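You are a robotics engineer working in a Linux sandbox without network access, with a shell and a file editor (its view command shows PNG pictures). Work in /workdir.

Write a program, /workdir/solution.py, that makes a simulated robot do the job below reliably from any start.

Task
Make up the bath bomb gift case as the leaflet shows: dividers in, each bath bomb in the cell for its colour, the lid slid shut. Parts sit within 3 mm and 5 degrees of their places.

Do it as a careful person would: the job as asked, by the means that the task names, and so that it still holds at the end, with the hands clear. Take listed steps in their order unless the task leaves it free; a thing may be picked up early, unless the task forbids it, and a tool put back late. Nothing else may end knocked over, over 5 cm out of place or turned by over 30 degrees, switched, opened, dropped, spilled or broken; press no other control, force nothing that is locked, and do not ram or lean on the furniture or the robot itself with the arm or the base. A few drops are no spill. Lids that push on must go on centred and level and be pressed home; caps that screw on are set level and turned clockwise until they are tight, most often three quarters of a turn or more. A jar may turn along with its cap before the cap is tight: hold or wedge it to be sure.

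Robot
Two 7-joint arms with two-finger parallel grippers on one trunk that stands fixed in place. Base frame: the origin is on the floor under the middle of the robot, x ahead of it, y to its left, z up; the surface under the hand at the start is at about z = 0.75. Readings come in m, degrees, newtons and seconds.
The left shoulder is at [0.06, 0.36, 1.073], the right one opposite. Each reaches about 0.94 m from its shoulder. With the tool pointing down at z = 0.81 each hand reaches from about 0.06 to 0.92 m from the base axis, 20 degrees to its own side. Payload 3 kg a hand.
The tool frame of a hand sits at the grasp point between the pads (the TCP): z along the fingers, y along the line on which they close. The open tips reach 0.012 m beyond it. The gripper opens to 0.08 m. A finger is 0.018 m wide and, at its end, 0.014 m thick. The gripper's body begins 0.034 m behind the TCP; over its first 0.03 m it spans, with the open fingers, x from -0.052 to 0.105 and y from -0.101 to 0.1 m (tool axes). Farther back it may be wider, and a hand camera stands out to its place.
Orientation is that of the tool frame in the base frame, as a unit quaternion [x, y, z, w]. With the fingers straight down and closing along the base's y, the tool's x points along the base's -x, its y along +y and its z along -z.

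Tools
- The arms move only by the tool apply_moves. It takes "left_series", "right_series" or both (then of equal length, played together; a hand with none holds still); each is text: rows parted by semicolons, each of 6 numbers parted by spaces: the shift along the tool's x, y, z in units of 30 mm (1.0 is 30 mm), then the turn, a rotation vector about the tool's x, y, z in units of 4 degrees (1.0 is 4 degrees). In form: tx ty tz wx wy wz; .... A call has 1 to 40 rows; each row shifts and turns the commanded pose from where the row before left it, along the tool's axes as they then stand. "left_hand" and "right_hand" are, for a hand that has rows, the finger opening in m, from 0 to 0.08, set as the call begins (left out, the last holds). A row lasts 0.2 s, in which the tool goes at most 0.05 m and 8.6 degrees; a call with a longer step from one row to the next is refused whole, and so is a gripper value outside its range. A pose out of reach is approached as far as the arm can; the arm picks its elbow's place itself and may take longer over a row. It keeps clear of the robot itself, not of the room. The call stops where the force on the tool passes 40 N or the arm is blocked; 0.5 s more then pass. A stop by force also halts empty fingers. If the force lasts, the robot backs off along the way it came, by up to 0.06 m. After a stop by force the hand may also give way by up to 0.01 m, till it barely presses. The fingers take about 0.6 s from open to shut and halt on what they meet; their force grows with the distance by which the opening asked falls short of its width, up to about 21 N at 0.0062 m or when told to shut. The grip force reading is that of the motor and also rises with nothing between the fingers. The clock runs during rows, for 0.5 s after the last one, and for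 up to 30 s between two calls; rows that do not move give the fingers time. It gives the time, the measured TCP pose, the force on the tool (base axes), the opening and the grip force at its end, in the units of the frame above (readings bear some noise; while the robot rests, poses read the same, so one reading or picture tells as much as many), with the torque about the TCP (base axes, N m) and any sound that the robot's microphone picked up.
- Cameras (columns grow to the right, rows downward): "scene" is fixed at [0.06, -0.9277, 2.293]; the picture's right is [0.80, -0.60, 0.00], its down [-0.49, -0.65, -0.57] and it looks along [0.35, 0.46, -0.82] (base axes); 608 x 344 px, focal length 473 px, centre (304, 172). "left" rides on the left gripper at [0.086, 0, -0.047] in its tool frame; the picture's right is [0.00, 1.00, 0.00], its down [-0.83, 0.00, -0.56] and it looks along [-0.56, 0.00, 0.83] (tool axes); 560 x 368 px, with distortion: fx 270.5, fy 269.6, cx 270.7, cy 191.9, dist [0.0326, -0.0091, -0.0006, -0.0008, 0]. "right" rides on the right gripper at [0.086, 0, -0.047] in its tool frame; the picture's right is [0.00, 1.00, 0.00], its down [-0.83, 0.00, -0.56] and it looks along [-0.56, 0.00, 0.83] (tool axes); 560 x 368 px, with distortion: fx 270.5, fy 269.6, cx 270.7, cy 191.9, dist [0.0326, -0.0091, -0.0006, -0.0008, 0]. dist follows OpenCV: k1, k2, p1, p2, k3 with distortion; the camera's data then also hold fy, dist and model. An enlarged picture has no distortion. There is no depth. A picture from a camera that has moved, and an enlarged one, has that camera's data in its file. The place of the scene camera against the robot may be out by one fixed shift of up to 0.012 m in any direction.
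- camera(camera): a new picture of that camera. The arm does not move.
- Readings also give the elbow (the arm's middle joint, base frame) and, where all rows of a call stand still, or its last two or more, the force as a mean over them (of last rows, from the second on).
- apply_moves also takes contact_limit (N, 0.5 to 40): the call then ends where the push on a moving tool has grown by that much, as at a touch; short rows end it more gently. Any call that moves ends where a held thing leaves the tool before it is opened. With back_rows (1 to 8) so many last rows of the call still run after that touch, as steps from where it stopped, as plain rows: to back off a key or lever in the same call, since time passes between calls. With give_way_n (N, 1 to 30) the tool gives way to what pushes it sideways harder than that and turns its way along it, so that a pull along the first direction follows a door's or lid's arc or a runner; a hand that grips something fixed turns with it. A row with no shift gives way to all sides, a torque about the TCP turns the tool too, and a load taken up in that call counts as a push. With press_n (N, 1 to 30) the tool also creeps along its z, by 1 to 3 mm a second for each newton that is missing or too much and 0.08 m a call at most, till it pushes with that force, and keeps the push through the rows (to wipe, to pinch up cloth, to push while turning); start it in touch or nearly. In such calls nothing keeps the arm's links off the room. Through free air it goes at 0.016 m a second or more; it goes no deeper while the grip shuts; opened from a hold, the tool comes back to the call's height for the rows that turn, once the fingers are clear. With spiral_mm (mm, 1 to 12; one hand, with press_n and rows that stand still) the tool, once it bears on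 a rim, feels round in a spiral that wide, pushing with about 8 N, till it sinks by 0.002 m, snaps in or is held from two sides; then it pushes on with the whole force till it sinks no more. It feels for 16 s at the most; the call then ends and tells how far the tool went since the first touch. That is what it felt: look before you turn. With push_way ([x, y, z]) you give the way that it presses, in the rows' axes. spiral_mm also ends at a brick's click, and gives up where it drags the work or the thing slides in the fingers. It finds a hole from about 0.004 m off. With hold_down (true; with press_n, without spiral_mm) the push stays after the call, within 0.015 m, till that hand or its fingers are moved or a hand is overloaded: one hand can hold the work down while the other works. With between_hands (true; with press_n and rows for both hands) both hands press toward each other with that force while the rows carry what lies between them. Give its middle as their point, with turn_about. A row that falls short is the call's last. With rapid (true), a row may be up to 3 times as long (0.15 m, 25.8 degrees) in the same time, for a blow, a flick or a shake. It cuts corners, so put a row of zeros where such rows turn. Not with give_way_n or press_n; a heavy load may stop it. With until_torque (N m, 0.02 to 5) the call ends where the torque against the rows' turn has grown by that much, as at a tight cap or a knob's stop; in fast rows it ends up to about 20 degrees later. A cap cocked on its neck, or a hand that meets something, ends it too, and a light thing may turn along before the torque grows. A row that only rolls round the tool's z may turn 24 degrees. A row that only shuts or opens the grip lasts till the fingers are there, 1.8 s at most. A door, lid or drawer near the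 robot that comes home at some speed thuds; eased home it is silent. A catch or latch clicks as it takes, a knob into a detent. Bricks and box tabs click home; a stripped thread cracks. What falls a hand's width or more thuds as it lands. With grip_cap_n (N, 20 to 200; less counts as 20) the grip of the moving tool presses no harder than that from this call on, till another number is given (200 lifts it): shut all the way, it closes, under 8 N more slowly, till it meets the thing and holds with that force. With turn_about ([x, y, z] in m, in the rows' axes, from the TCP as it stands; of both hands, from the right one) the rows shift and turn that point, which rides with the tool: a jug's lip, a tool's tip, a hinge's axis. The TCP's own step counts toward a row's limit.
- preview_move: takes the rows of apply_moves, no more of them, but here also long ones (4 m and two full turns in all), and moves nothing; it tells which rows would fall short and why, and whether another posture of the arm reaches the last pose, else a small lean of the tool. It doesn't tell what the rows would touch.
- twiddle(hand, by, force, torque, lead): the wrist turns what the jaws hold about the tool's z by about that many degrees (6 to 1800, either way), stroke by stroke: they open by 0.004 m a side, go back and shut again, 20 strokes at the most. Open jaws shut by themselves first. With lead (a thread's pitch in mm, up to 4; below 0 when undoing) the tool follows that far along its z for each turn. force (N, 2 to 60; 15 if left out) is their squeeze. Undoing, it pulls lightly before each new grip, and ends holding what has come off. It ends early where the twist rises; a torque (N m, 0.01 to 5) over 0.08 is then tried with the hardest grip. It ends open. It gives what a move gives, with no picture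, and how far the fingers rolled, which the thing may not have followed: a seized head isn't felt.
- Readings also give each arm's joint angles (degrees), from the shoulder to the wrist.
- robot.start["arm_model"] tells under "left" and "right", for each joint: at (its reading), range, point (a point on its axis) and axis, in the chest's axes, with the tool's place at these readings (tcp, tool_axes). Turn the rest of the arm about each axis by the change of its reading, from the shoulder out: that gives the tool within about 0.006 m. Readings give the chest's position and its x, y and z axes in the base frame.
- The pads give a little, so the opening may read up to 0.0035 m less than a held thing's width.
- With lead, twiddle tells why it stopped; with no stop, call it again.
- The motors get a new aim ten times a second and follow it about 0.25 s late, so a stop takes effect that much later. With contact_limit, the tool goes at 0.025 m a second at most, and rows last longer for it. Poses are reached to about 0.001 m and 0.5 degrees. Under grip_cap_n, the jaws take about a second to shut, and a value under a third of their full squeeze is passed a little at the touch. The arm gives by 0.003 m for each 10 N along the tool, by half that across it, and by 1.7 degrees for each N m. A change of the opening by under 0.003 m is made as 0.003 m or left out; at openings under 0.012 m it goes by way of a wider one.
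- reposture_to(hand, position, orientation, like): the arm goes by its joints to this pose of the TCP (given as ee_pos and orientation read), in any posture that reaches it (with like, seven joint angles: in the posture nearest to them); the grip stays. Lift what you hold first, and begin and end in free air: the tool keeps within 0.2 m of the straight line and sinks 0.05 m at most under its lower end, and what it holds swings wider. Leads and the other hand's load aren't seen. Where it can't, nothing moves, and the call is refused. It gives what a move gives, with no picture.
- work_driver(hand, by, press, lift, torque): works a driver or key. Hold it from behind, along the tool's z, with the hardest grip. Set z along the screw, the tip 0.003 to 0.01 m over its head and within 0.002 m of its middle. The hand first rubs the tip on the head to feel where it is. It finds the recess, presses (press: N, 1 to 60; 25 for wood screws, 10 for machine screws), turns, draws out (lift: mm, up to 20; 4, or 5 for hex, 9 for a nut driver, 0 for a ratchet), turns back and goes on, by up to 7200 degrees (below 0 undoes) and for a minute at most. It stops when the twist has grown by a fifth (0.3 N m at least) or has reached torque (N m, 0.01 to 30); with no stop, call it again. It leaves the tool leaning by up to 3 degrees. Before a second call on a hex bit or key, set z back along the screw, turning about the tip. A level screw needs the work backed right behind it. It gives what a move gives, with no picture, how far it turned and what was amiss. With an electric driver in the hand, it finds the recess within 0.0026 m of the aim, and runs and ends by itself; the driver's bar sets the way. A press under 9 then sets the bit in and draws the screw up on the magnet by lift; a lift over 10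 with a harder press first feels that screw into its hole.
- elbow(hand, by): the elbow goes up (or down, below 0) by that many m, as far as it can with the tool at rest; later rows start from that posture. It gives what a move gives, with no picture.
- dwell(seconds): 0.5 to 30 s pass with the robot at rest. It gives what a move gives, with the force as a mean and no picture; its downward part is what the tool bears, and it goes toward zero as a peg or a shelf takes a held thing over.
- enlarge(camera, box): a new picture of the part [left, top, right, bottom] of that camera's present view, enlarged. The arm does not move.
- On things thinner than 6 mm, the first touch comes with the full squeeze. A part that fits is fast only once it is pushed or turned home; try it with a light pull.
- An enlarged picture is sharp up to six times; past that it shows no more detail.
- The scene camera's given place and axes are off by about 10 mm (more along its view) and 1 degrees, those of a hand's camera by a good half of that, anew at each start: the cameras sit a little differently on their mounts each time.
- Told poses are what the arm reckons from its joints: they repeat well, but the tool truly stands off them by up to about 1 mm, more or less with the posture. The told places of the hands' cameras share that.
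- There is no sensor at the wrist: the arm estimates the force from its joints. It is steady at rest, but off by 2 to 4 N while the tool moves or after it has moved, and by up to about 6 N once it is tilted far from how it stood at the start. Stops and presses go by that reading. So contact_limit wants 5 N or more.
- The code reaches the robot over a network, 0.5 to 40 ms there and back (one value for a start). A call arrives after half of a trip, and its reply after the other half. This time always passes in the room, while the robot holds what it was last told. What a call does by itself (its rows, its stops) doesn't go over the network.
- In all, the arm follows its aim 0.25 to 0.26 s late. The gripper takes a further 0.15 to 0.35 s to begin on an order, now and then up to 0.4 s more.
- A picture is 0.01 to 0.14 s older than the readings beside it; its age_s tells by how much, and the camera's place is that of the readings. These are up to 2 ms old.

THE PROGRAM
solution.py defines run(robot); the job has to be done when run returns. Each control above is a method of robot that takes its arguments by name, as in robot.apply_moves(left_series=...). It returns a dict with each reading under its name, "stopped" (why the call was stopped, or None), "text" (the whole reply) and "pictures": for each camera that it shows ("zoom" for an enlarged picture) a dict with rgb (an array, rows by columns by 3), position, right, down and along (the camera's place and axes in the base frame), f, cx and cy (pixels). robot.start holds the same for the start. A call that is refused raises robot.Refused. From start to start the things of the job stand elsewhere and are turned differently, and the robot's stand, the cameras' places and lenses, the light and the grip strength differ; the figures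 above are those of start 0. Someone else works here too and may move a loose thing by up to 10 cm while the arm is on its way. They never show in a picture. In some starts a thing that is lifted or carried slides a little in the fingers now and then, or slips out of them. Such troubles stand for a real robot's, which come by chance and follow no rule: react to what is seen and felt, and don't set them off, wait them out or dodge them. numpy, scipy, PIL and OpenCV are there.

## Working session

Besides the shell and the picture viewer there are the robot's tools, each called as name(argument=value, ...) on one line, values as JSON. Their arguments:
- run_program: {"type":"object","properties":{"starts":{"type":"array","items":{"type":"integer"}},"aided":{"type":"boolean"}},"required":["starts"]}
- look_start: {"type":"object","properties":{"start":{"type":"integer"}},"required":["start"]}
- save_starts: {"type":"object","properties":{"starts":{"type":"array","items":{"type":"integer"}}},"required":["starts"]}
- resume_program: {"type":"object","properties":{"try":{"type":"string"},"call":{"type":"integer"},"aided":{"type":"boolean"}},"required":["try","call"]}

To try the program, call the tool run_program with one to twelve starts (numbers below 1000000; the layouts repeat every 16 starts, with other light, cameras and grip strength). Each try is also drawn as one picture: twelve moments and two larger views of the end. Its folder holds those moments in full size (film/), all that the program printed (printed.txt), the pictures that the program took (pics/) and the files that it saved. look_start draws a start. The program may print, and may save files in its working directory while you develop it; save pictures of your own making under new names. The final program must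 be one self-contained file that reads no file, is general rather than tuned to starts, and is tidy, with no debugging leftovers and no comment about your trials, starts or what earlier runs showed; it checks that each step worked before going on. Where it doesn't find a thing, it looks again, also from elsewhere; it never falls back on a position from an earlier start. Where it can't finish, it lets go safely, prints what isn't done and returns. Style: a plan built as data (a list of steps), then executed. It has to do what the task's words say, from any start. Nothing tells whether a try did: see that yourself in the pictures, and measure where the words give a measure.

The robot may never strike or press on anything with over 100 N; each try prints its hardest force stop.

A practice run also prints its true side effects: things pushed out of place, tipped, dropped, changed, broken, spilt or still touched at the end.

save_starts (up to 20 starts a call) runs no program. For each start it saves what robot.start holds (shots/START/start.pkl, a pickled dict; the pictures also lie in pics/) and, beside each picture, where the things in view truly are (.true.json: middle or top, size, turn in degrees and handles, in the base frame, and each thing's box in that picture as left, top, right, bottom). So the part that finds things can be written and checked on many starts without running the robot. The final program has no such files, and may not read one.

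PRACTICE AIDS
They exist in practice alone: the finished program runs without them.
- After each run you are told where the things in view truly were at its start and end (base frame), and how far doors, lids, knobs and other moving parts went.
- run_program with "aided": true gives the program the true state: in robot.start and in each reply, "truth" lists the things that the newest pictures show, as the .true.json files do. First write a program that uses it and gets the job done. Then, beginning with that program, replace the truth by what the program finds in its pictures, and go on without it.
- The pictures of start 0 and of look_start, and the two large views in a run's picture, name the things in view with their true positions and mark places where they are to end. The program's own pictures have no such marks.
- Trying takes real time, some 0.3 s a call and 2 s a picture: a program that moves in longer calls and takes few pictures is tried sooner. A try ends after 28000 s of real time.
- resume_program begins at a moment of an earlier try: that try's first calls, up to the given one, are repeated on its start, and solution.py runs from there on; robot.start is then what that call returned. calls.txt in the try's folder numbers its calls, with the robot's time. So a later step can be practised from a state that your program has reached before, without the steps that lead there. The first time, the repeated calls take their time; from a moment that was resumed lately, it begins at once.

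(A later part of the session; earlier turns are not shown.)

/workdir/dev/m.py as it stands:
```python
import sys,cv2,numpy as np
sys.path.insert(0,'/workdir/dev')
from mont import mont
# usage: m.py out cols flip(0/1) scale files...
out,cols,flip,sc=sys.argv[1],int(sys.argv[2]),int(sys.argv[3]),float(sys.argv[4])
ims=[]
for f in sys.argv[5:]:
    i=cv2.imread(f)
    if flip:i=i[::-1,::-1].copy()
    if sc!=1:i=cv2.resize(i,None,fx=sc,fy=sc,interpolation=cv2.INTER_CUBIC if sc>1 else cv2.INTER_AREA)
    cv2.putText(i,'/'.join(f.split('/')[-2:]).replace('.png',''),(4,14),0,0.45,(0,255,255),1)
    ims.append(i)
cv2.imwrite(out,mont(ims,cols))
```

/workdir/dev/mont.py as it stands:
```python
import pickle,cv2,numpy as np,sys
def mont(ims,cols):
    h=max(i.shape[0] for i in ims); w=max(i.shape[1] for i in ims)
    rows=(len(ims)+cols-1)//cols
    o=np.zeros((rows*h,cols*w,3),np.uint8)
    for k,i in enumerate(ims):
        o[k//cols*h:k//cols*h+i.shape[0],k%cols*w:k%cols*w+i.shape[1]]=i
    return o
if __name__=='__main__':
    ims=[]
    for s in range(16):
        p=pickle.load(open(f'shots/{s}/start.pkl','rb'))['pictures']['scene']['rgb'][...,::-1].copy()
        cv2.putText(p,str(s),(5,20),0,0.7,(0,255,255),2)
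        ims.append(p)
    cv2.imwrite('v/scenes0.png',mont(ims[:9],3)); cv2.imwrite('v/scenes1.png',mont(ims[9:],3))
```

run_program(starts=[16,17,18,19,20,21,22,23], aided=true)

```text
start 16: the program ran to its end; ended at 47 s after 41 calls; force stops 0; side effects: none; picture: runs/010_start16/film.png
truly, at the start (base frame, m): wooden gift case middle [0.753, -0.115, 0.781], turned -90.0 degrees; long divider middle [0.769, 0.165, 0.77], turned -90.0 degrees; short divider middle [0.825, 0.165, 0.77], turned -90.0 degrees; long divider middle [0.741, 0.165, 0.77], turned -90.0 degrees; short divider middle [0.797, 0.165, 0.77], turned -90.0 degrees; pink bath bomb middle [0.585, -0.283, 0.78], turned -90.0 degrees; pink bath bomb middle [0.584, -0.349, 0.78], turned -90.0 degrees; yellow bath bomb middle [0.584, -0.415, 0.78], turned -90.0 degrees; blue bath bomb middle [0.651, -0.283, 0.78], turned -90.0 degrees; yellow bath bomb middle [0.65, -0.349, 0.78], turned -90.0 degrees; pink bath bomb middle [0.65, -0.415, 0.78], turned -90.0 degrees; blue bath bomb middle [0.717, -0.283, 0.78], turned -90.0 degrees; blue bath bomb middle [0.716, -0.415, 0.78], turned 153.0 degrees; yellow bath bomb middle [0.689, -0.52, 0.772], turned 134.0 degrees; sliding lid middle [0.625, 0.168, 0.782], turned -90.0 degrees; white kit tray middle [0.65, -0.349, 0.759], turned -90.0 degrees
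truly, at the end (base frame, m): wooden gift case middle [0.753, -0.115, 0.781], turned -90.0 degrees; long divider middle [0.769, 0.165, 0.77], turned -90.0 degrees; short divider middle [0.825, 0.165, 0.77], turned -90.0 degrees; long divider middle [0.741, 0.165, 0.77], turned -90.0 degrees; short divider middle [0.797, 0.165, 0.77], turned -90.0 degrees; pink bath bomb middle [0.585, -0.283, 0.78], turned -90.0 degrees; pink bath bomb middle [0.584, -0.349, 0.78], turned -90.0 degrees; yellow bath bomb middle [0.584, -0.415, 0.78], turned -90.0 degrees; blue bath bomb middle [0.651, -0.283, 0.78], turned -90.0 degrees; yellow bath bomb middle [0.65, -0.349, 0.78], turned -90.0 degrees; pink bath bomb middle [0.65, -0.415, 0.78], turned -90.0 degrees; blue bath bomb middle [0.717, -0.283, 0.78], turned -90.0 degrees; blue bath bomb middle [0.716, -0.415, 0.78], turned 153.0 degrees; yellow bath bomb middle [0.689, -0.52, 0.772], turned 134.0 degrees; sliding lid middle [0.625, 0.168, 0.782], turned -90.0 degrees; white kit tray middle [0.65, -0.349, 0.759], turned -90.0 degrees
go right [ 0.45 -0.42  1.08] err [-0.9 -0.2  0.2] [ 0.23 -0.11  0.  ] F [2.0, -0.2, -0.2] open 0.0801 0.1 t 1.2
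go left [0.5  0.15 1.12] err [ 0.   0.  -0.4] [-0.11  0.    0.  ] F [0.6, -1.0, -0.5] open 0.0801 0.0 t 2.7
go left [ 0.6675 -0.115   1.0059] err [-0.1  1.   0.7] [-0.12  0.23  0.11] F [-0.1, 1.1, 0.4] open 0.0801 0.0 t 6.8
go left [ 0.7238 -0.0347  1.0059] err [0.3 0.5 0.4] [ 0.2  -0.32 -0.37] F [0.1, -0.1, -1.0] open 0.0801 0.1 t 11.3
go left [ 0.6819 -0.0819  1.0088] err [0.2 0.4 0.5] [-0.03 -0.02  0.18] F [0.6, 0.3, 0.4] open 0.0801 0.1 t 14.3
go left [ 0.6368 -0.1692  0.9816] err [-0.1 -0.2 -0.2] [-0.11 -0.11  0.12] F [0.6, 1.8, 0.9] open 0.0801 0.0 t 17.6
go left [0.6229 0.168  1.0209] err [1.  0.3 0.8] [ 0.23 -0.02 -0.02] F [0.8, 0.0, 0.5] open 0.0801 0.0 t 21.1
go left [0.775  0.1957 0.9193] err [-0.6 -0.3 -0. ] [ 0.26  0.09 -0.24] F [0.7, -0.7, 0.1] open 0.0801 0.0 t 25.2
go left [0.5973 0.198  0.9193] err [ 0.3 -0.7  0.2] [-0.11 -0.19  0.12] F [0.2, -0.5, -1.2] open 0.0801 0.0 t 29.3
go left [0.45 0.42 1.08] err [ 0.4 -1.   0.9] [-0.11  0.34  0.  ] F [1.0, -0.7, -0.5] open 0.0801 0.1 t 33.2
go right [ 0.52 -0.3   1.08] err [ 0.3 -0.1  0. ] [-0.11  0.11 -0.11] F [0.5, 0.6, -0.9] open 0.0801 0.0 t 34.5
go right [ 0.5979 -0.368   0.9908] err [ 0.4 -0.3  0.6] [ 0.13 -0.14  0.22] F [0.8, 0.4, 0.1] open 0.0801 0.0 t 36.9
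go right [ 0.7103 -0.189   1.0059] err [ 0.8 -0.3 -0.2] [ 0.03  0.29 -0.25] F [0.0, 1.3, 0.3] open 0.0801 0.1 t 40.3
go right [ 0.6359 -0.1356  0.988 ] err [-0.1 -0.6 -0.3] [-0.   -0.26  0.02] F [0.5, 0.4, 1.7] open 0.0801 0.1 t 43.4
go right [ 0.45 -0.42  1.08] err [-0.8  1.2  0.6] [ 0.34 -0.34 -0.23] F [0.4, 0.5, 0.7] open 0.0801 0.0 t 46.7

start 17: the program ran to its end; ended at 45 s after 41 calls; force stops 0; side effects: none; picture: runs/010_start17/film.png
truly, at the start (base frame, m): wooden gift case middle [0.662, 0.092, 0.781], turned -92.0 degrees; long divider middle [0.716, 0.358, 0.77], turned -93.0 degrees; short divider middle [0.771, 0.355, 0.77], turned -93.0 degrees; long divider middle [0.688, 0.359, 0.77], turned -93.0 degrees; short divider middle [0.743, 0.357, 0.77], turned -93.0 degrees; pink bath bomb middle [0.513, -0.076, 0.78], turned -92.0 degrees; pink bath bomb middle [0.511, -0.142, 0.78], turned -92.0 degrees; yellow bath bomb middle [0.508, -0.208, 0.78], turned -92.0 degrees; blue bath bomb middle [0.579, -0.078, 0.78], turned -92.0 degrees; yellow bath bomb middle [0.576, -0.144, 0.78], turned -92.0 degrees; pink bath bomb middle [0.567, -0.289, 0.772], turned -28.0 degrees; blue bath bomb middle [0.645, -0.081, 0.78], turned -92.0 degrees; blue bath bomb middle [0.642, -0.147, 0.78], turned -92.0 degrees; yellow bath bomb middle [0.64, -0.213, 0.78], turned -92.0 degrees; sliding lid middle [0.572, 0.367, 0.782], turned -93.0 degrees; grey kit tray middle [0.632, 0.362, 0.761], turned -93.0 degrees
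truly, at the end (base frame, m): wooden gift case middle [0.662, 0.092, 0.781], turned -92.0 degrees; long divider middle [0.716, 0.358, 0.77], turned -93.0 degrees; short divider middle [0.771, 0.355, 0.77], turned -93.0 degrees; long divider middle [0.688, 0.359, 0.77], turned -93.0 degrees; short divider middle [0.743, 0.357, 0.77], turned -93.0 degrees; pink bath bomb middle [0.513, -0.076, 0.78], turned -92.0 degrees; pink bath bomb middle [0.511, -0.142, 0.78], turned -92.0 degrees; yellow bath bomb middle [0.508, -0.208, 0.78], turned -92.0 degrees; blue bath bomb middle [0.579, -0.078, 0.78], turned -92.0 degrees; yellow bath bomb middle [0.576, -0.144, 0.78], turned -92.0 degrees; pink bath bomb middle [0.567, -0.289, 0.772], turned -28.0 degrees; blue bath bomb middle [0.645, -0.081, 0.78], turned -92.0 degrees; blue bath bomb middle [0.642, -0.147, 0.78], turned -92.0 degrees; yellow bath bomb middle [0.64, -0.213, 0.78], turned -92.0 degrees; sliding lid middle [0.572, 0.367, 0.782], turned -93.0 degrees; grey kit tray middle [0.632, 0.362, 0.761], turned -93.0 degrees
go right [ 0.45 -0.42  1.08] err [-0.9  0.4 -0.1] [ 0.23 -0.23  0.  ] F [1.1, -0.4, -0.8] open 0.0801 0.1 t 1.7
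go left [0.5  0.15 1.12] err [-0.8 -0.9  0.6] [ 0.11 -0.11  0.  ] F [0.6, -0.4, -1.7] open 0.0801 0.0 t 3.4
go left [0.5765 0.092  1.0059] err [-0.4 -0.1 -0.3] [0.11 0.11 0.  ] F [0.5, 0.7, -2.0] open 0.0801 0.1 t 5.7
go left [0.6328 0.1723 1.0059] err [0.2 0.4 0.2] [-0.17  0.36 -0.05] F [2.5, -0.2, -1.3] open 0.0801 0.1 t 9.5
go left [0.6512 0.097  1.0231] err [-0.5 -0.   0.3] [ 0.14 -0.48  0.11] F [0.2, -0.2, -2.0] open 0.0801 0.0 t 12.5
go left [0.5458 0.0378 0.9816] err [-0.3 -0.7  0.3] [-0.42  0.17  0.21] F [-1.2, 0.4, -1.9] open 0.0801 0.0 t 15.8
go left [0.5699 0.367  1.0209] err [-0.5  0.4  2.3] [ 0.34  0.09 -0.03] F [1.2, 1.0, -0.9] open 0.0801 0.0 t 19.0
go left [0.722  0.3947 0.9193] err [ 1.  -0.9  1. ] [ 0.01 -0.31 -0.34] F [0.6, -1.1, -0.8] open 0.0801 0.1 t 23.0
go left [0.5443 0.397  0.9193] err [-0.3 -0.4  0.9] [-0.11  0.04  0.23] F [1.5, 0.7, -0.5] open 0.0801 0.1 t 27.1
go left [0.45 0.42 1.08] err [ 0.  -0.2 -0.3] [ 0.23 -0.11  0.23] F [1.3, -0.4, -3.2] open 0.0801 0.0 t 29.5
go right [ 0.52 -0.3   1.08] err [-0.9 -1.8  0.9] [0. 0. 0.] F [0.1, 0.8, -0.3] open 0.0801 0.1 t 31.6
go right [ 0.5262 -0.1531  0.9908] err [-0.1  0.3  0.9] [-0.1   0.2   0.12] F [-1.6, -0.2, 0.1] open 0.0801 0.0 t 34.8
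go right [0.6193 0.018  1.0059] err [ 1.2 -0.3  0.4] [-0.25 -0.14 -0.1 ] F [0.6, 0.5, 0.1] open 0.0801 0.0 t 38.0
go right [0.5449 0.0714 0.988 ] err [-0.8  0.4  0.8] [-0.14 -0.15  0.12] F [-0.2, 0.7, 0.6] open 0.0801 0.1 t 41.2
go right [ 0.45 -0.42  1.08] err [-0.2 -0.4 -1.5] [ 0.11  0.   -0.11] F [-0.4, 0.7, -0.5] open 0.0801 0.0 t 45.4

start 18: the program ran to its end; ended at 44 s after 41 calls; force stops 0; side effects: none; picture: runs/010_start18/film.png
truly, at the start (base frame, m): wooden gift case middle [0.76, 0.016, 0.781], turned -88.0 degrees; long divider middle [0.769, 0.265, 0.77], turned -90.0 degrees; short divider middle [0.825, 0.265, 0.77], turned -90.0 degrees; long divider middle [0.741, 0.265, 0.77], turned -90.0 degrees; short divider middle [0.797, 0.265, 0.77], turned -90.0 degrees; pink bath bomb middle [0.603, -0.178, 0.78], turned -89.0 degrees; pink bath bomb middle [0.605, -0.244, 0.78], turned -89.0 degrees; yellow bath bomb middle [0.606, -0.31, 0.78], turned -89.0 degrees; blue bath bomb middle [0.669, -0.177, 0.78], turned -89.0 degrees; yellow bath bomb middle [0.616, -0.412, 0.772], turned 32.0 degrees; pink bath bomb middle [0.734, -0.409, 0.772], turned -75.0 degrees; blue bath bomb middle [0.735, -0.175, 0.78], turned -89.0 degrees; blue bath bomb middle [0.737, -0.241, 0.78], turned -89.0 degrees; yellow bath bomb middle [0.738, -0.307, 0.78], turned -89.0 degrees; sliding lid middle [0.625, 0.268, 0.782], turned -90.0 degrees; grey kit tray middle [0.685, 0.265, 0.761], turned -90.0 degrees
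truly, at the end (base frame, m): wooden gift case middle [0.76, 0.016, 0.781], turned -88.0 degrees; long divider middle [0.769, 0.265, 0.77], turned -90.0 degrees; short divider middle [0.825, 0.265, 0.77], turned -90.0 degrees; long divider middle [0.741, 0.265, 0.77], turned -90.0 degrees; short divider middle [0.797, 0.265, 0.77], turned -90.0 degrees; pink bath bomb middle [0.603, -0.178, 0.78], turned -89.0 degrees; pink bath bomb middle [0.605, -0.244, 0.78], turned -89.0 degrees; yellow bath bomb middle [0.606, -0.31, 0.78], turned -89.0 degrees; blue bath bomb middle [0.669, -0.177, 0.78], turned -89.0 degrees; yellow bath bomb middle [0.616, -0.412, 0.772], turned 32.0 degrees; pink bath bomb middle [0.734, -0.409, 0.772], turned -75.0 degrees; blue bath bomb middle [0.735, -0.175, 0.78], turned -89.0 degrees; blue bath bomb middle [0.737, -0.241, 0.78], turned -89.0 degrees; yellow bath bomb middle [0.738, -0.307, 0.78], turned -89.0 degrees; sliding lid middle [0.625, 0.268, 0.782], turned -90.0 degrees; grey kit tray middle [0.685, 0.265, 0.761], turned -90.0 degrees
go right [ 0.45 -0.42  1.08] err [-0.3 -0.2  0. ] [ 0.   -0.23  0.  ] F [1.9, 2.2, 0.9] open 0.0801 0.1 t 1.1
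go left [0.5  0.15 1.12] err [-0.8  0.3 -0.1] [ 0.11 -0.11  0.  ] F [1.9, 2.4, -1.8] open 0.0801 0.0 t 2.3
go left [0.6745 0.016  1.0059] err [-0.  -0.1  1. ] [-0.12  0.23  0.11] F [-0.7, 1.1, -1.2] open 0.0801 0.1 t 5.3
go left [0.7308 0.0963 1.0059] err [-0.6 -0.2  0.9] [ 0.08 -0.09 -0.05] F [-0.7, -0.4, -1.3] open 0.0801 0.0 t 9.0
go left [0.7152 0.0369 1.0177] err [0.4 0.7 0.6] [ 0.2  -0.09  0.31] F [-0.7, 2.5, -1.4] open 0.0801 0.1 t 11.9
go left [ 0.6438 -0.0382  0.9816] err [-0.4  0.6  0. ] [-0.37  0.07 -0.02] F [-0.2, 1.7, 0.3] open 0.0801 0.1 t 15.1
go left [0.6229 0.268  1.0209] err [-0.6  0.   1.7] [ 0.11 -0.14 -0.01] F [1.4, 0.8, -1.6] open 0.0801 0.0 t 18.2
go left [0.775  0.2957 0.9193] err [0.  0.3 0.6] [-0.15 -0.    0.08] F [-1.3, 1.2, -0.9] open 0.0801 0.1 t 22.4
go left [0.5973 0.298  0.9193] err [ 0.  -0.3  0.2] [ 0.24 -0.07  0.22] F [2.3, 1.1, -1.0] open 0.0801 0.2 t 26.7
go left [0.45 0.42 1.08] err [-0.3  1.  -0.8] [ 0.   -0.23 -0.11] F [-0.2, -0.4, -1.5] open 0.0801 0.1 t 29.6
go right [ 0.52 -0.3   1.08] err [0.  0.3 0.6] [-0.23  0.11  0.  ] F [0.3, -2.2, 0.0] open 0.0801 0.1 t 31.0
go right [ 0.622  -0.2726  0.99  ] err [ 0.5 -0.  -0.6] [-0.12  0.2  -0.1 ] F [0.0, 1.0, 0.8] open 0.0801 0.1 t 33.3
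go right [ 0.7173 -0.058   1.0059] err [-0.5  0.   0.1] [-0.05 -0.02  0.1 ] F [-0.2, -0.5, 1.2] open 0.0801 0.0 t 36.7
go right [ 0.6429 -0.0046  0.988 ] err [-0.   0.5  0.8] [ 0.12 -0.24 -0.08] F [1.5, 0.3, 0.7] open 0.0801 0.1 t 39.8
go right [ 0.45 -0.42  1.08] err [-1.2  0.1  1.1] [0.23 0.   0.  ] F [2.0, 0.5, 2.0] open 0.0801 0.1 t 43.8

start 19: the program ran to its end; ended at 44 s after 41 calls; force stops 0; side effects: none; picture: runs/010_start19/film.png
truly, at the start (base frame, m): wooden gift case middle [0.7, 0.05, 0.781], turned -90.0 degrees; long divider middle [0.763, 0.339, 0.77], turned -81.0 degrees; short divider middle [0.818, 0.348, 0.77], turned -81.0 degrees; long divider middle [0.735, 0.334, 0.77], turned -81.0 degrees; short divider middle [0.791, 0.343, 0.77], turned -81.0 degrees; pink bath bomb middle [0.562, -0.115, 0.78], turned -95.0 degrees; pink bath bomb middle [0.556, -0.181, 0.78], turned -95.0 degrees; yellow bath bomb middle [0.549, -0.247, 0.78], turned -95.0 degrees; blue bath bomb middle [0.627, -0.121, 0.78], turned -95.0 degrees; yellow bath bomb middle [0.621, -0.187, 0.78], turned -95.0 degrees; pink bath bomb middle [0.618, -0.338, 0.772], turned -9.0 degrees; blue bath bomb middle [0.693, -0.128, 0.78], turned -95.0 degrees; blue bath bomb middle [0.687, -0.193, 0.78], turned -95.0 degrees; yellow bath bomb middle [0.681, -0.259, 0.78], turned -95.0 degrees; sliding lid middle [0.621, 0.318, 0.782], turned -81.0 degrees; grey kit tray middle [0.68, 0.325, 0.761], turned -81.0 degrees
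truly, at the end (base frame, m): wooden gift case middle [0.7, 0.05, 0.781], turned -90.0 degrees; long divider middle [0.763, 0.339, 0.77], turned -81.0 degrees; short divider middle [0.818, 0.348, 0.77], turned -81.0 degrees; long divider middle [0.735, 0.334, 0.77], turned -81.0 degrees; short divider middle [0.791, 0.343, 0.77], turned -81.0 degrees; pink bath bomb middle [0.562, -0.115, 0.78], turned -95.0 degrees; pink bath bomb middle [0.556, -0.181, 0.78], turned -95.0 degrees; yellow bath bomb middle [0.549, -0.247, 0.78], turned -95.0 degrees; blue bath bomb middle [0.627, -0.121, 0.78], turned -95.0 degrees; yellow bath bomb middle [0.621, -0.187, 0.78], turned -95.0 degrees; pink bath bomb middle [0.618, -0.338, 0.772], turned -9.0 degrees; blue bath bomb middle [0.693, -0.128, 0.78], turned -95.0 degrees; blue bath bomb middle [0.687, -0.193, 0.78], turned -95.0 degrees; yellow bath bomb middle [0.681, -0.259, 0.78], turned -95.0 degrees; sliding lid middle [0.621, 0.318, 0.782], turned -81.0 degrees; grey kit tray middle [0.68, 0.325, 0.761], turned -81.0 degrees
go right [ 0.45 -0.42  1.08] err [-0.2  0.4  0.3] [ 0.23 -0.11  0.  ] F [-0.8, 1.7, -0.6] open 0.0802 0.2 t 1.6
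go left [0.5  0.15 1.12] err [-0.2  0.6 -0.4] [ 0.11 -0.11  0.11] F [1.5, 0.1, -0.9] open 0.0802 0.0 t 2.9
go left [0.6145 0.05   1.0059] err [0.2 0.5 0.3] [-0.12  0.23  0.23] F [-0.2, -1.5, -0.1] open 0.0802 0.1 t 5.5
go left [0.6708 0.1303 1.0059] err [ 0.1 -0.1  1.1] [ 0.14 -0.   -0.37] F [-2.4, -2.4, -0.1] open 0.0802 0.1 t 9.2
go left [0.6823 0.0582 1.0225] err [ 0.7 -0.4 -0.3] [ 0.34 -0.09  0.31] F [0.5, -2.7, -0.3] open 0.0802 0.0 t 12.1
go left [ 0.5838 -0.0042  0.9816] err [0.5 0.4 0.3] [-0.21 -0.13 -0.01] F [-0.4, 0.0, 0.7] open 0.0802 0.1 t 15.4
go left [0.6189 0.318  1.0209] err [-0.4 -0.2  0.7] [ 0.13 -0.14  0.22] F [0.9, -3.1, -0.3] open 0.0802 0.0 t 18.8
go left [0.771  0.3457 0.9193] err [-0.2  0.2 -0.7] [ 0.1   0.42 -0.39] F [-0.1, -1.0, 1.7] open 0.0802 0.1 t 22.9
go left [0.5933 0.348  0.9193] err [ 0.2 -0.4 -0.3] [ 0.   -0.42  0.11] F [0.4, -0.8, -0.3] open 0.0802 0.1 t 27.1
go left [0.45 0.42 1.08] err [0.2 0.2 0.6] [-0.11  0.11  0.  ] F [1.0, 0.6, 0.0] open 0.0802 0.0 t 29.8
go right [ 0.52 -0.3   1.08] err [-0.2  0.7  0.4] [-0.11  0.23 -0.11] F [-2.5, 0.1, -1.0] open 0.0802 0.0 t 31.1
go right [ 0.5721 -0.1966  0.9908] err [ 0.4 -0.1 -0. ] [ 0.13 -0.25  0.22] F [0.1, 1.7, -1.0] open 0.0802 0.0 t 33.6
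go right [ 0.6573 -0.024   1.0059] err [ 0.3 -0.2 -0.2] [-0.38  0.32 -0.1 ] F [-1.1, -0.1, 1.0] open 0.0802 0.0 t 37.0
go right [0.5829 0.0294 0.988 ] err [ 0.3 -0.1 -0.1] [ 0.1  -0.26  0.15] F [0.3, 0.7, -0.3] open 0.0802 0.2 t 40.1
go right [ 0.45 -0.42  1.08] err [-2.1  0.5 -0.3] [ 0.34 -0.23  0.  ] F [0.0, 1.6, 0.6] open 0.0802 0.0 t 44.0

start 20: the program ran to its end; ended at 48 s after 41 calls; force stops 0; side effects: none; picture: runs/010_start20/film.png
truly, at the start (base frame, m): wooden gift case middle [0.727, 0.113, 0.781], turned -105.0 degrees; long divider middle [0.776, 0.397, 0.77], turned -91.0 degrees; short divider middle [0.832, 0.396, 0.77], turned -91.0 degrees; long divider middle [0.748, 0.398, 0.77], turned -91.0 degrees; short divider middle [0.804, 0.396, 0.77], turned -91.0 degrees; pink bath bomb middle [0.591, -0.081, 0.78], turned -87.0 degrees; pink bath bomb middle [0.595, -0.147, 0.78], turned -87.0 degrees; yellow bath bomb middle [0.599, -0.212, 0.78], turned -87.0 degrees; blue bath bomb middle [0.657, -0.077, 0.78], turned -87.0 degrees; yellow bath bomb middle [0.629, -0.312, 0.772], turned 105.0 degrees; pink bath bomb middle [0.665, -0.208, 0.78], turned -87.0 degrees; blue bath bomb middle [0.723, -0.073, 0.78], turned -87.0 degrees; blue bath bomb middle [0.727, -0.139, 0.78], turned -87.0 degrees; yellow bath bomb middle [0.748, -0.31, 0.772], turned -159.0 degrees; sliding lid middle [0.632, 0.403, 0.782], turned -91.0 degrees; white kit tray middle [0.661, -0.143, 0.759], turned -87.0 degrees
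truly, at the end (base frame, m): wooden gift case middle [0.727, 0.113, 0.781], turned -105.0 degrees; long divider middle [0.776, 0.397, 0.77], turned -91.0 degrees; short divider middle [0.832, 0.396, 0.77], turned -91.0 degrees; long divider middle [0.748, 0.398, 0.77], turned -91.0 degrees; short divider middle [0.804, 0.396, 0.77], turned -91.0 degrees; pink bath bomb middle [0.591, -0.081, 0.78], turned -87.0 degrees; pink bath bomb middle [0.595, -0.147, 0.78], turned -87.0 degrees; yellow bath bomb middle [0.599, -0.212, 0.78], turned -87.0 degrees; blue bath bomb middle [0.657, -0.077, 0.78], turned -87.0 degrees; yellow bath bomb middle [0.629, -0.312, 0.772], turned 105.0 degrees; pink bath bomb middle [0.665, -0.208, 0.78], turned -87.0 degrees; blue bath bomb middle [0.723, -0.073, 0.78], turned -87.0 degrees; blue bath bomb middle [0.727, -0.139, 0.78], turned -87.0 degrees; yellow bath bomb middle [0.748, -0.31, 0.772], turned -159.0 degrees; sliding lid middle [0.632, 0.403, 0.782], turned -91.0 degrees; grey kit tray middle [0.692, 0.399, 0.761], turned -91.0 degrees
go right [ 0.45 -0.42  1.08] err [ 0.1 -0.1 -0.1] [ 0.11 -0.11 -0.11] F [0.7, 0.9, -1.0] open 0.08 0.0 t 1.7
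go left [0.5  0.15 1.12] err [-0.5 -0.8 -0.9] [0.23 0.11 0.  ] F [0.9, 1.8, -1.5] open 0.08 0.0 t 5.0
go left [0.6415 0.113  1.0059] err [ 0.3 -1.   0.8] [-0.11  0.23 -0.  ] F [-2.3, -0.1, -0.2] open 0.08 0.0 t 7.6
go left [0.6978 0.1933 1.0059] err [-0.3  0.6  0.2] [-0.05  0.13 -0.05] F [-0.8, -0.8, 0.2] open 0.08 0.1 t 11.1
go left [0.7093 0.1212 1.0225] err [-0.6 -0.1 -0.2] [-0.16 -0.09  0.15] F [-0.8, 0.2, 0.3] open 0.08 0.0 t 14.0
go left [0.6108 0.0588 0.9816] err [ 0.   0.5 -0.2] [-0.08 -0.1  -0.11] F [1.8, 1.7, -0.1] open 0.08 0.1 t 17.3
go left [0.6299 0.403  1.0209] err [-2.3 -0.3  2.6] [ 0.26 -0.02  0.32] F [0.4, -0.1, -0.1] open 0.08 0.0 t 20.6
go left [0.782  0.4307 0.9193] err [ 0.3 -0.5  0.8] [ 0.18  0.18 -0.56] F [-1.1, 0.2, -0.8] open 0.08 0.1 t 24.7
go left [0.6043 0.433  0.9193] err [-0.2 -0.2 -0.6] [ 0.13 -0.07  0.45] F [0.4, -0.2, 0.5] open 0.08 0.1 t 28.8
go left [0.45 0.42 1.08] err [-0.1  1.3  0.2] [-0.34 -0.23  0.  ] F [0.6, 0.0, -2.6] open 0.08 0.0 t 31.5
go right [ 0.52 -0.3   1.08] err [0.1 0.2 0.3] [-0.11  0.11 -0.11] F [-0.7, -2.2, -0.6] open 0.08 0.1 t 32.8
go right [ 0.6099 -0.1732  0.99  ] err [-0.7 -1.2  0.7] [-0.12 -0.37 -0.11] F [1.4, -0.8, -1.9] open 0.08 0.0 t 36.1
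go right [0.6843 0.039  1.0059] err [-1.2  0.6 -0.6] [-0.03  0.39  0.26] F [-0.8, -2.0, -0.5] open 0.08 0.0 t 40.1
go right [0.6099 0.0924 0.988 ] err [ 0.1 -0.2  0.3] [-0.12 -0.15 -0.1 ] F [-0.5, -0.3, -0.8] open 0.08 0.0 t 43.2
go right [ 0.45 -0.42  1.08] err [ 1.  -0.4  0. ] [ 0.11 -0.11  0.  ] F [0.8, 1.0, -1.2] open 0.08 0.1 t 47.5

start 21: the program ran to its end; ended at 48 s after 41 calls; force stops 0; side effects: none; picture: runs/010_start21/film.png
truly, at the start (base frame, m): wooden gift case middle [0.724, 0.061, 0.781], turned -90.0 degrees; long divider middle [0.773, 0.333, 0.77], turned -88.0 degrees; short divider middle [0.829, 0.334, 0.77], turned -88.0 degrees; long divider middle [0.745, 0.332, 0.77], turned -88.0 degrees; short divider middle [0.801, 0.333, 0.77], turned -88.0 degrees; pink bath bomb middle [0.593, -0.12, 0.78], turned -94.0 degrees; pink bath bomb middle [0.589, -0.186, 0.78], turned -94.0 degrees; yellow bath bomb middle [0.585, -0.252, 0.78], turned -94.0 degrees; blue bath bomb middle [0.659, -0.124, 0.78], turned -94.0 degrees; yellow bath bomb middle [0.655, -0.19, 0.78], turned -94.0 degrees; pink bath bomb middle [0.715, -0.358, 0.772], turned -122.0 degrees; blue bath bomb middle [0.725, -0.128, 0.78], turned -94.0 degrees; blue bath bomb middle [0.72, -0.194, 0.78], turned -94.0 degrees; yellow bath bomb middle [0.716, -0.26, 0.78], turned -94.0 degrees; sliding lid middle [0.629, 0.331, 0.782], turned -88.0 degrees; white kit tray middle [0.655, -0.19, 0.759], turned -94.0 degrees
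truly, at the end (base frame, m): wooden gift case middle [0.724, 0.061, 0.781], turned -90.0 degrees; long divider middle [0.773, 0.333, 0.77], turned -88.0 degrees; short divider middle [0.829, 0.334, 0.77], turned -88.0 degrees; long divider middle [0.745, 0.332, 0.77], turned -88.0 degrees; short divider middle [0.801, 0.333, 0.77], turned -88.0 degrees; pink bath bomb middle [0.593, -0.12, 0.78], turned -94.0 degrees; pink bath bomb middle [0.589, -0.186, 0.78], turned -94.0 degrees; yellow bath bomb middle [0.585, -0.252, 0.78], turned -94.0 degrees; blue bath bomb middle [0.659, -0.124, 0.78], turned -94.0 degrees; yellow bath bomb middle [0.655, -0.19, 0.78], turned -94.0 degrees; pink bath bomb middle [0.715, -0.358, 0.772], turned -122.0 degrees; blue bath bomb middle [0.725, -0.128, 0.78], turned -94.0 degrees; blue bath bomb middle [0.72, -0.194, 0.78], turned -94.0 degrees; yellow bath bomb middle [0.716, -0.26, 0.78], turned -94.0 degrees; sliding lid middle [0.629, 0.331, 0.782], turned -88.0 degrees; grey kit tray middle [0.689, 0.33, 0.761], turned -88.0 degrees
go right [ 0.45 -0.42  1.08] err [-0.7  0.  -0.2] [ 0.11 -0.23  0.  ] F [1.0, 0.1, -1.2] open 0.08 0.1 t 2.0
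go left [0.5  0.15 1.12] err [-0.3  0.1 -0.5] [ 0.   -0.11  0.11] F [1.4, -0.7, 0.3] open 0.08 0.1 t 2.9
go left [0.6385 0.061  1.0059] err [0.2 0.  0.5] [0.11 0.46 0.12] F [-1.4, 0.3, 1.6] open 0.08 0.1 t 5.7
go left [0.6948 0.1413 1.0059] err [ 0.1 -0.6  0.9] [-0.12 -0.38 -0.3 ] F [-0.2, -2.3, -0.3] open 0.08 0.0 t 9.4
go left [0.6995 0.0724 1.0217] err [-0.7  0.4 -0.8] [-0.15  0.13  0.09] F [0.4, 0.7, 1.0] open 0.08 0.1 t 12.3
go left [0.6078 0.0068 0.9816] err [1.1 0.6 0. ] [ 0.15 -0.29  0.25] F [-0.9, -0.7, 0.2] open 0.08 0.1 t 15.7
go left [0.6269 0.331  1.0209] err [-0.7 -0.6  0.6] [ 0.   -0.14  0.  ] F [-0.2, 0.2, 2.7] open 0.08 0.1 t 19.0
go left [0.779  0.3587 0.9193] err [ 0.6 -0.3  0.1] [ 0.02  0.17 -0.24] F [-1.0, -0.2, 1.2] open 0.08 0.0 t 23.1
go left [0.6013 0.361  0.9193] err [0.1 0.6 0.1] [-0.    0.04 -0.11] F [0.8, 0.5, 0.7] open 0.08 0.1 t 27.2
go left [0.45 0.42 1.08] err [ 0.1 -1.3 -0.5] [ 0.   -0.23  0.23] F [1.6, -0.8, 1.0] open 0.08 0.1 t 30.0
go right [ 0.52 -0.3   1.08] err [-0.8 -1.6  0.6] [ 0.   -0.11  0.  ] F [1.7, 0.8, 1.2] open 0.08 0.1 t 32.1
go right [ 0.6124 -0.2013  0.9908] err [ 0.2 -1.4  0.2] [ 0.11  0.09 -0.01] F [0.2, 0.4, 0.5] open 0.08 0.1 t 36.2
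go right [ 0.6813 -0.013   1.0059] err [-0.7  0.1  0.6] [ 0.01 -0.12  0.  ] F [0.4, -0.4, 1.1] open 0.08 0.1 t 40.2
go right [0.6069 0.0404 0.988 ] err [ 0.2 -1.9 -0.7] [-0.15  0.08  0.01] F [1.4, -0.9, -0.5] open 0.08 0.0 t 43.4
go right [ 0.45 -0.42  1.08] err [-1.6 -0.5 -1.2] [ 0.34 -0.23 -0.23] F [-0.1, 3.3, 0.0] open 0.08 0.0 t 47.5

start 22: the program ran to its end; ended at 44 s after 41 calls; force stops 0; side effects: none; picture: runs/010_start22/film.png
truly, at the start (base frame, m): wooden gift case middle [0.595, -0.041, 0.781], turned -91.0 degrees; long divider middle [0.676, 0.214, 0.77], turned -89.0 degrees; short divider middle [0.732, 0.215, 0.77], turned -89.0 degrees; long divider middle [0.648, 0.214, 0.77], turned -89.0 degrees; short divider middle [0.704, 0.215, 0.77], turned -89.0 degrees; pink bath bomb middle [0.492, -0.226, 0.78], turned -87.0 degrees; pink bath bomb middle [0.495, -0.292, 0.78], turned -87.0 degrees; yellow bath bomb middle [0.499, -0.358, 0.78], turned -87.0 degrees; blue bath bomb middle [0.558, -0.223, 0.78], turned -87.0 degrees; yellow bath bomb middle [0.574, -0.473, 0.772], turned 66.0 degrees; pink bath bomb middle [0.564, -0.355, 0.78], turned -87.0 degrees; blue bath bomb middle [0.624, -0.22, 0.78], turned -87.0 degrees; blue bath bomb middle [0.627, -0.286, 0.78], turned -87.0 degrees; yellow bath bomb middle [0.63, -0.352, 0.78], turned -87.0 degrees; sliding lid middle [0.532, 0.214, 0.782], turned -89.0 degrees; white kit tray middle [0.561, -0.289, 0.759], turned -87.0 degrees
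truly, at the end (base frame, m): wooden gift case middle [0.595, -0.041, 0.781], turned -91.0 degrees; long divider middle [0.676, 0.214, 0.77], turned -89.0 degrees; short divider middle [0.732, 0.215, 0.77], turned -89.0 degrees; long divider middle [0.648, 0.214, 0.77], turned -89.0 degrees; short divider middle [0.704, 0.215, 0.77], turned -89.0 degrees; pink bath bomb middle [0.492, -0.226, 0.78], turned -87.0 degrees; pink bath bomb middle [0.495, -0.292, 0.78], turned -87.0 degrees; yellow bath bomb middle [0.499, -0.358, 0.78], turned -87.0 degrees; blue bath bomb middle [0.558, -0.223, 0.78], turned -87.0 degrees; yellow bath bomb middle [0.574, -0.473, 0.772], turned 66.0 degrees; pink bath bomb middle [0.564, -0.355, 0.78], turned -87.0 degrees; blue bath bomb middle [0.624, -0.22, 0.78], turned -87.0 degrees; blue bath bomb middle [0.627, -0.286, 0.78], turned -87.0 degrees; yellow bath bomb middle [0.63, -0.352, 0.78], turned -87.0 degrees; sliding lid middle [0.532, 0.214, 0.782], turned -89.0 degrees; white kit tray middle [0.561, -0.289, 0.759], turned -87.0 degrees
go right [ 0.45 -0.42  1.08] err [-0.5  0.4 -0.3] [0. 0. 0.] F [1.1, 1.1, -0.7] open 0.0801 0.0 t 1.4
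go left [0.5  0.15 1.12] err [-0.8 -0.1 -0.1] [-0.11  0.11 -0.11] F [-1.0, 0.7, 0.8] open 0.0801 0.0 t 2.8
go left [ 0.5095 -0.041   1.0059] err [-0.4 -0.3 -0. ] [-0.    0.11  0.23] F [-0.2, -2.1, -0.7] open 0.0801 0.0 t 5.8
go left [0.5658 0.0393 1.0059] err [0.6 0.1 0.5] [-0.24 -0.15 -0.3 ] F [-2.0, -0.2, 0.9] open 0.0801 0.2 t 9.6
go left [ 0.5842 -0.036   1.0231] err [-0.5 -0.3  0.2] [ 0.47 -0.21  0.31] F [-0.1, 1.0, 1.4] open 0.0801 0.1 t 12.7
go left [ 0.4788 -0.0952  0.9816] err [ 0.9 -0.2  0.4] [-0.36  0.08 -0.15] F [-0.2, 1.3, 1.2] open 0.0801 0.1 t 16.0
go left [0.5299 0.214  1.0209] err [-1.9 -0.8  2.8] [ 0.11 -0.37 -0.01] F [-2.4, -1.9, 1.3] open 0.0801 0.1 t 19.1
go left [0.682  0.2417 0.9193] err [-0.6  0.7 -0.5] [ 0.02  0.16 -0.08] F [-1.5, -1.4, 0.0] open 0.0801 0.2 t 23.1
go left [0.5043 0.244  0.9193] err [ 0.2 -0.6 -0.3] [-0.11 -0.3   0.12] F [-0.1, -1.5, 0.6] open 0.0801 0.0 t 27.4
go left [0.45 0.42 1.08] err [0.3 0.5 0.5] [0.11 0.34 0.  ] F [0.3, -1.3, 0.9] open 0.0801 0.2 t 30.2
go right [ 0.52 -0.3   1.08] err [-0.4  0.6  0.5] [-0.23  0.11  0.  ] F [0.4, -0.5, 0.4] open 0.0801 0.1 t 31.6
go right [ 0.5131 -0.3094  0.9908] err [ 0.3 -0.6 -0.4] [0.   0.09 0.  ] F [0.7, -0.7, 0.0] open 0.0801 0.0 t 33.8
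go right [ 0.5523 -0.115   1.0059] err [-0.2  0.4 -0.8] [-0.17  0.17  0.41] F [-0.4, 0.1, -0.4] open 0.0801 0.0 t 37.1
go right [ 0.4779 -0.0616  0.988 ] err [0.8 0.5 0.4] [ 0.02 -0.25 -0.21] F [1.1, 2.1, -0.9] open 0.0801 0.1 t 40.2
go right [ 0.45 -0.42  1.08] err [-1.6  0.2 -0.7] [ 0.34  0.   -0.11] F [-1.0, 2.1, 0.0] open 0.0801 0.0 t 43.7

start 23: the program ran to its end; ended at 46 s after 41 calls; force stops 0; side effects: none; picture: runs/010_start23/film.png
truly, at the start (base frame, m): wooden gift case middle [0.724, 0.069, 0.781], turned -75.0 degrees; long divider middle [0.767, 0.352, 0.77], turned -87.0 degrees; short divider middle [0.823, 0.355, 0.77], turned -87.0 degrees; long divider middle [0.739, 0.351, 0.77], turned -87.0 degrees; short divider middle [0.795, 0.354, 0.77], turned -87.0 degrees; pink bath bomb middle [0.579, -0.134, 0.78], turned -90.0 degrees; pink bath bomb middle [0.579, -0.2, 0.78], turned -90.0 degrees; yellow bath bomb middle [0.579, -0.266, 0.78], turned -90.0 degrees; blue bath bomb middle [0.645, -0.134, 0.78], turned -90.0 degrees; yellow bath bomb middle [0.645, -0.2, 0.78], turned -90.0 degrees; pink bath bomb middle [0.645, -0.266, 0.78], turned -90.0 degrees; blue bath bomb middle [0.711, -0.134, 0.78], turned -90.0 degrees; blue bath bomb middle [0.689, -0.369, 0.772], turned 100.0 degrees; yellow bath bomb middle [0.711, -0.266, 0.78], turned -90.0 degrees; sliding lid middle [0.623, 0.347, 0.782], turned -87.0 degrees; white kit tray middle [0.645, -0.2, 0.759], turned -90.0 degrees
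truly, at the end (base frame, m): wooden gift case middle [0.724, 0.069, 0.781], turned -75.0 degrees; long divider middle [0.767, 0.352, 0.77], turned -87.0 degrees; short divider middle [0.823, 0.355, 0.77], turned -87.0 degrees; long divider middle [0.739, 0.351, 0.77], turned -87.0 degrees; short divider middle [0.795, 0.354, 0.77], turned -87.0 degrees; pink bath bomb middle [0.579, -0.134, 0.78], turned -90.0 degrees; pink bath bomb middle [0.579, -0.2, 0.78], turned -90.0 degrees; yellow bath bomb middle [0.579, -0.266, 0.78], turned -90.0 degrees; blue bath bomb middle [0.645, -0.134, 0.78], turned -90.0 degrees; yellow bath bomb middle [0.645, -0.2, 0.78], turned -90.0 degrees; pink bath bomb middle [0.645, -0.266, 0.78], turned -90.0 degrees; blue bath bomb middle [0.711, -0.134, 0.78], turned -90.0 degrees; blue bath bomb middle [0.689, -0.369, 0.772], turned 100.0 degrees; yellow bath bomb middle [0.711, -0.266, 0.78], turned -90.0 degrees; sliding lid middle [0.623, 0.347, 0.782], turned -87.0 degrees; grey kit tray middle [0.683, 0.348, 0.761], turned -87.0 degrees
go right [ 0.45 -0.42  1.08] err [ 0.   0.3 -0.4] [ 0.11 -0.11  0.  ] F [-1.1, 1.2, -1.0] open 0.0799 0.0 t 1.7
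go left [0.5  0.15 1.12] err [-0.5  0.8 -0.6] [ 0.   -0.11  0.  ] F [1.4, -0.2, -1.7] open 0.0799 0.1 t 2.7
go left [0.6385 0.069  1.0059] err [-0.2 -0.8  1.3] [0.34 0.11 0.  ] F [-0.2, 1.9, 0.1] open 0.0799 0.1 t 5.3
go left [0.6948 0.1493 1.0059] err [-0.5 -0.6  0.7] [ 0.11  0.16 -0.05] F [-0.3, 0.6, -0.2] open 0.0799 0.2 t 9.0
go left [0.7063 0.0772 1.0225] err [-0.8  0.3  0.8] [-0.33 -0.15 -0.09] F [0.7, 1.0, 1.3] open 0.0799 0.0 t 11.9
go left [0.6078 0.0148 0.9816] err [ 0.4 -0.7 -0.5] [ 0.24 -0.15  0.26] F [0.9, 0.0, -1.5] open 0.0799 0.1 t 15.4
go left [0.6209 0.347  1.0209] err [ 0.2 -0.8 -0.2] [ 0.02 -0.14  0.23] F [0.9, 1.6, -0.3] open 0.0799 0.0 t 19.5
go left [0.773  0.3747 0.9193] err [-0.1 -0.3 -0.4] [-0.15  0.18 -0.56] F [0.4, 0.2, -0.1] open 0.0799 0.0 t 24.5
go left [0.5953 0.377  0.9193] err [-0.1 -1.5  0.2] [ 0.25 -0.3   0.45] F [0.9, 0.6, -1.6] open 0.0799 0.1 t 28.7
go left [0.45 0.42 1.08] err [ 1.4  0.6 -0.9] [0.11 0.   0.11] F [1.3, 0.0, -0.3] open 0.0799 0.1 t 31.4
go right [ 0.52 -0.3   1.08] err [-0.7 -0.1  0.4] [0.   0.11 0.  ] F [-1.9, -0.3, -0.9] open 0.0799 0.1 t 32.9
go right [ 0.5931 -0.2188  0.9908] err [0.9 0.3 0.5] [-0.02 -0.25 -0.23] F [-1.2, 0.9, -0.5] open 0.0799 0.1 t 35.3
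go right [ 0.6813 -0.005   1.0059] err [-1.   1.1 -0.8] [-0.28  0.37  0.42] F [-1.1, -0.1, -2.7] open 0.0799 0.1 t 38.6
go right [0.6069 0.0484 0.988 ] err [ 0.4 -0.9 -0.3] [ 0.11 -0.13 -0.08] F [-1.1, -1.0, -1.8] open 0.0799 0.1 t 41.7
go right [ 0.45 -0.42  1.08] err [-2.1  1.   0.9] [ 0.23 -0.46  0.  ] F [-1.1, 2.0, -0.6] open 0.0799 0.0 t 45.9
```

```bash
cd /workdir; (cat dev/lib0.py; echo "print=lambda *a,**k:None"; cat dev/ex6.py) > solution.py; python3 dev/m.py v/a.png 3 1 1 runs/010_start*/survey.png;  python3 dev/m.py v/b.png 3 1 1 runs/010_start*/bsurvey.png
```

```text
(no output)
```

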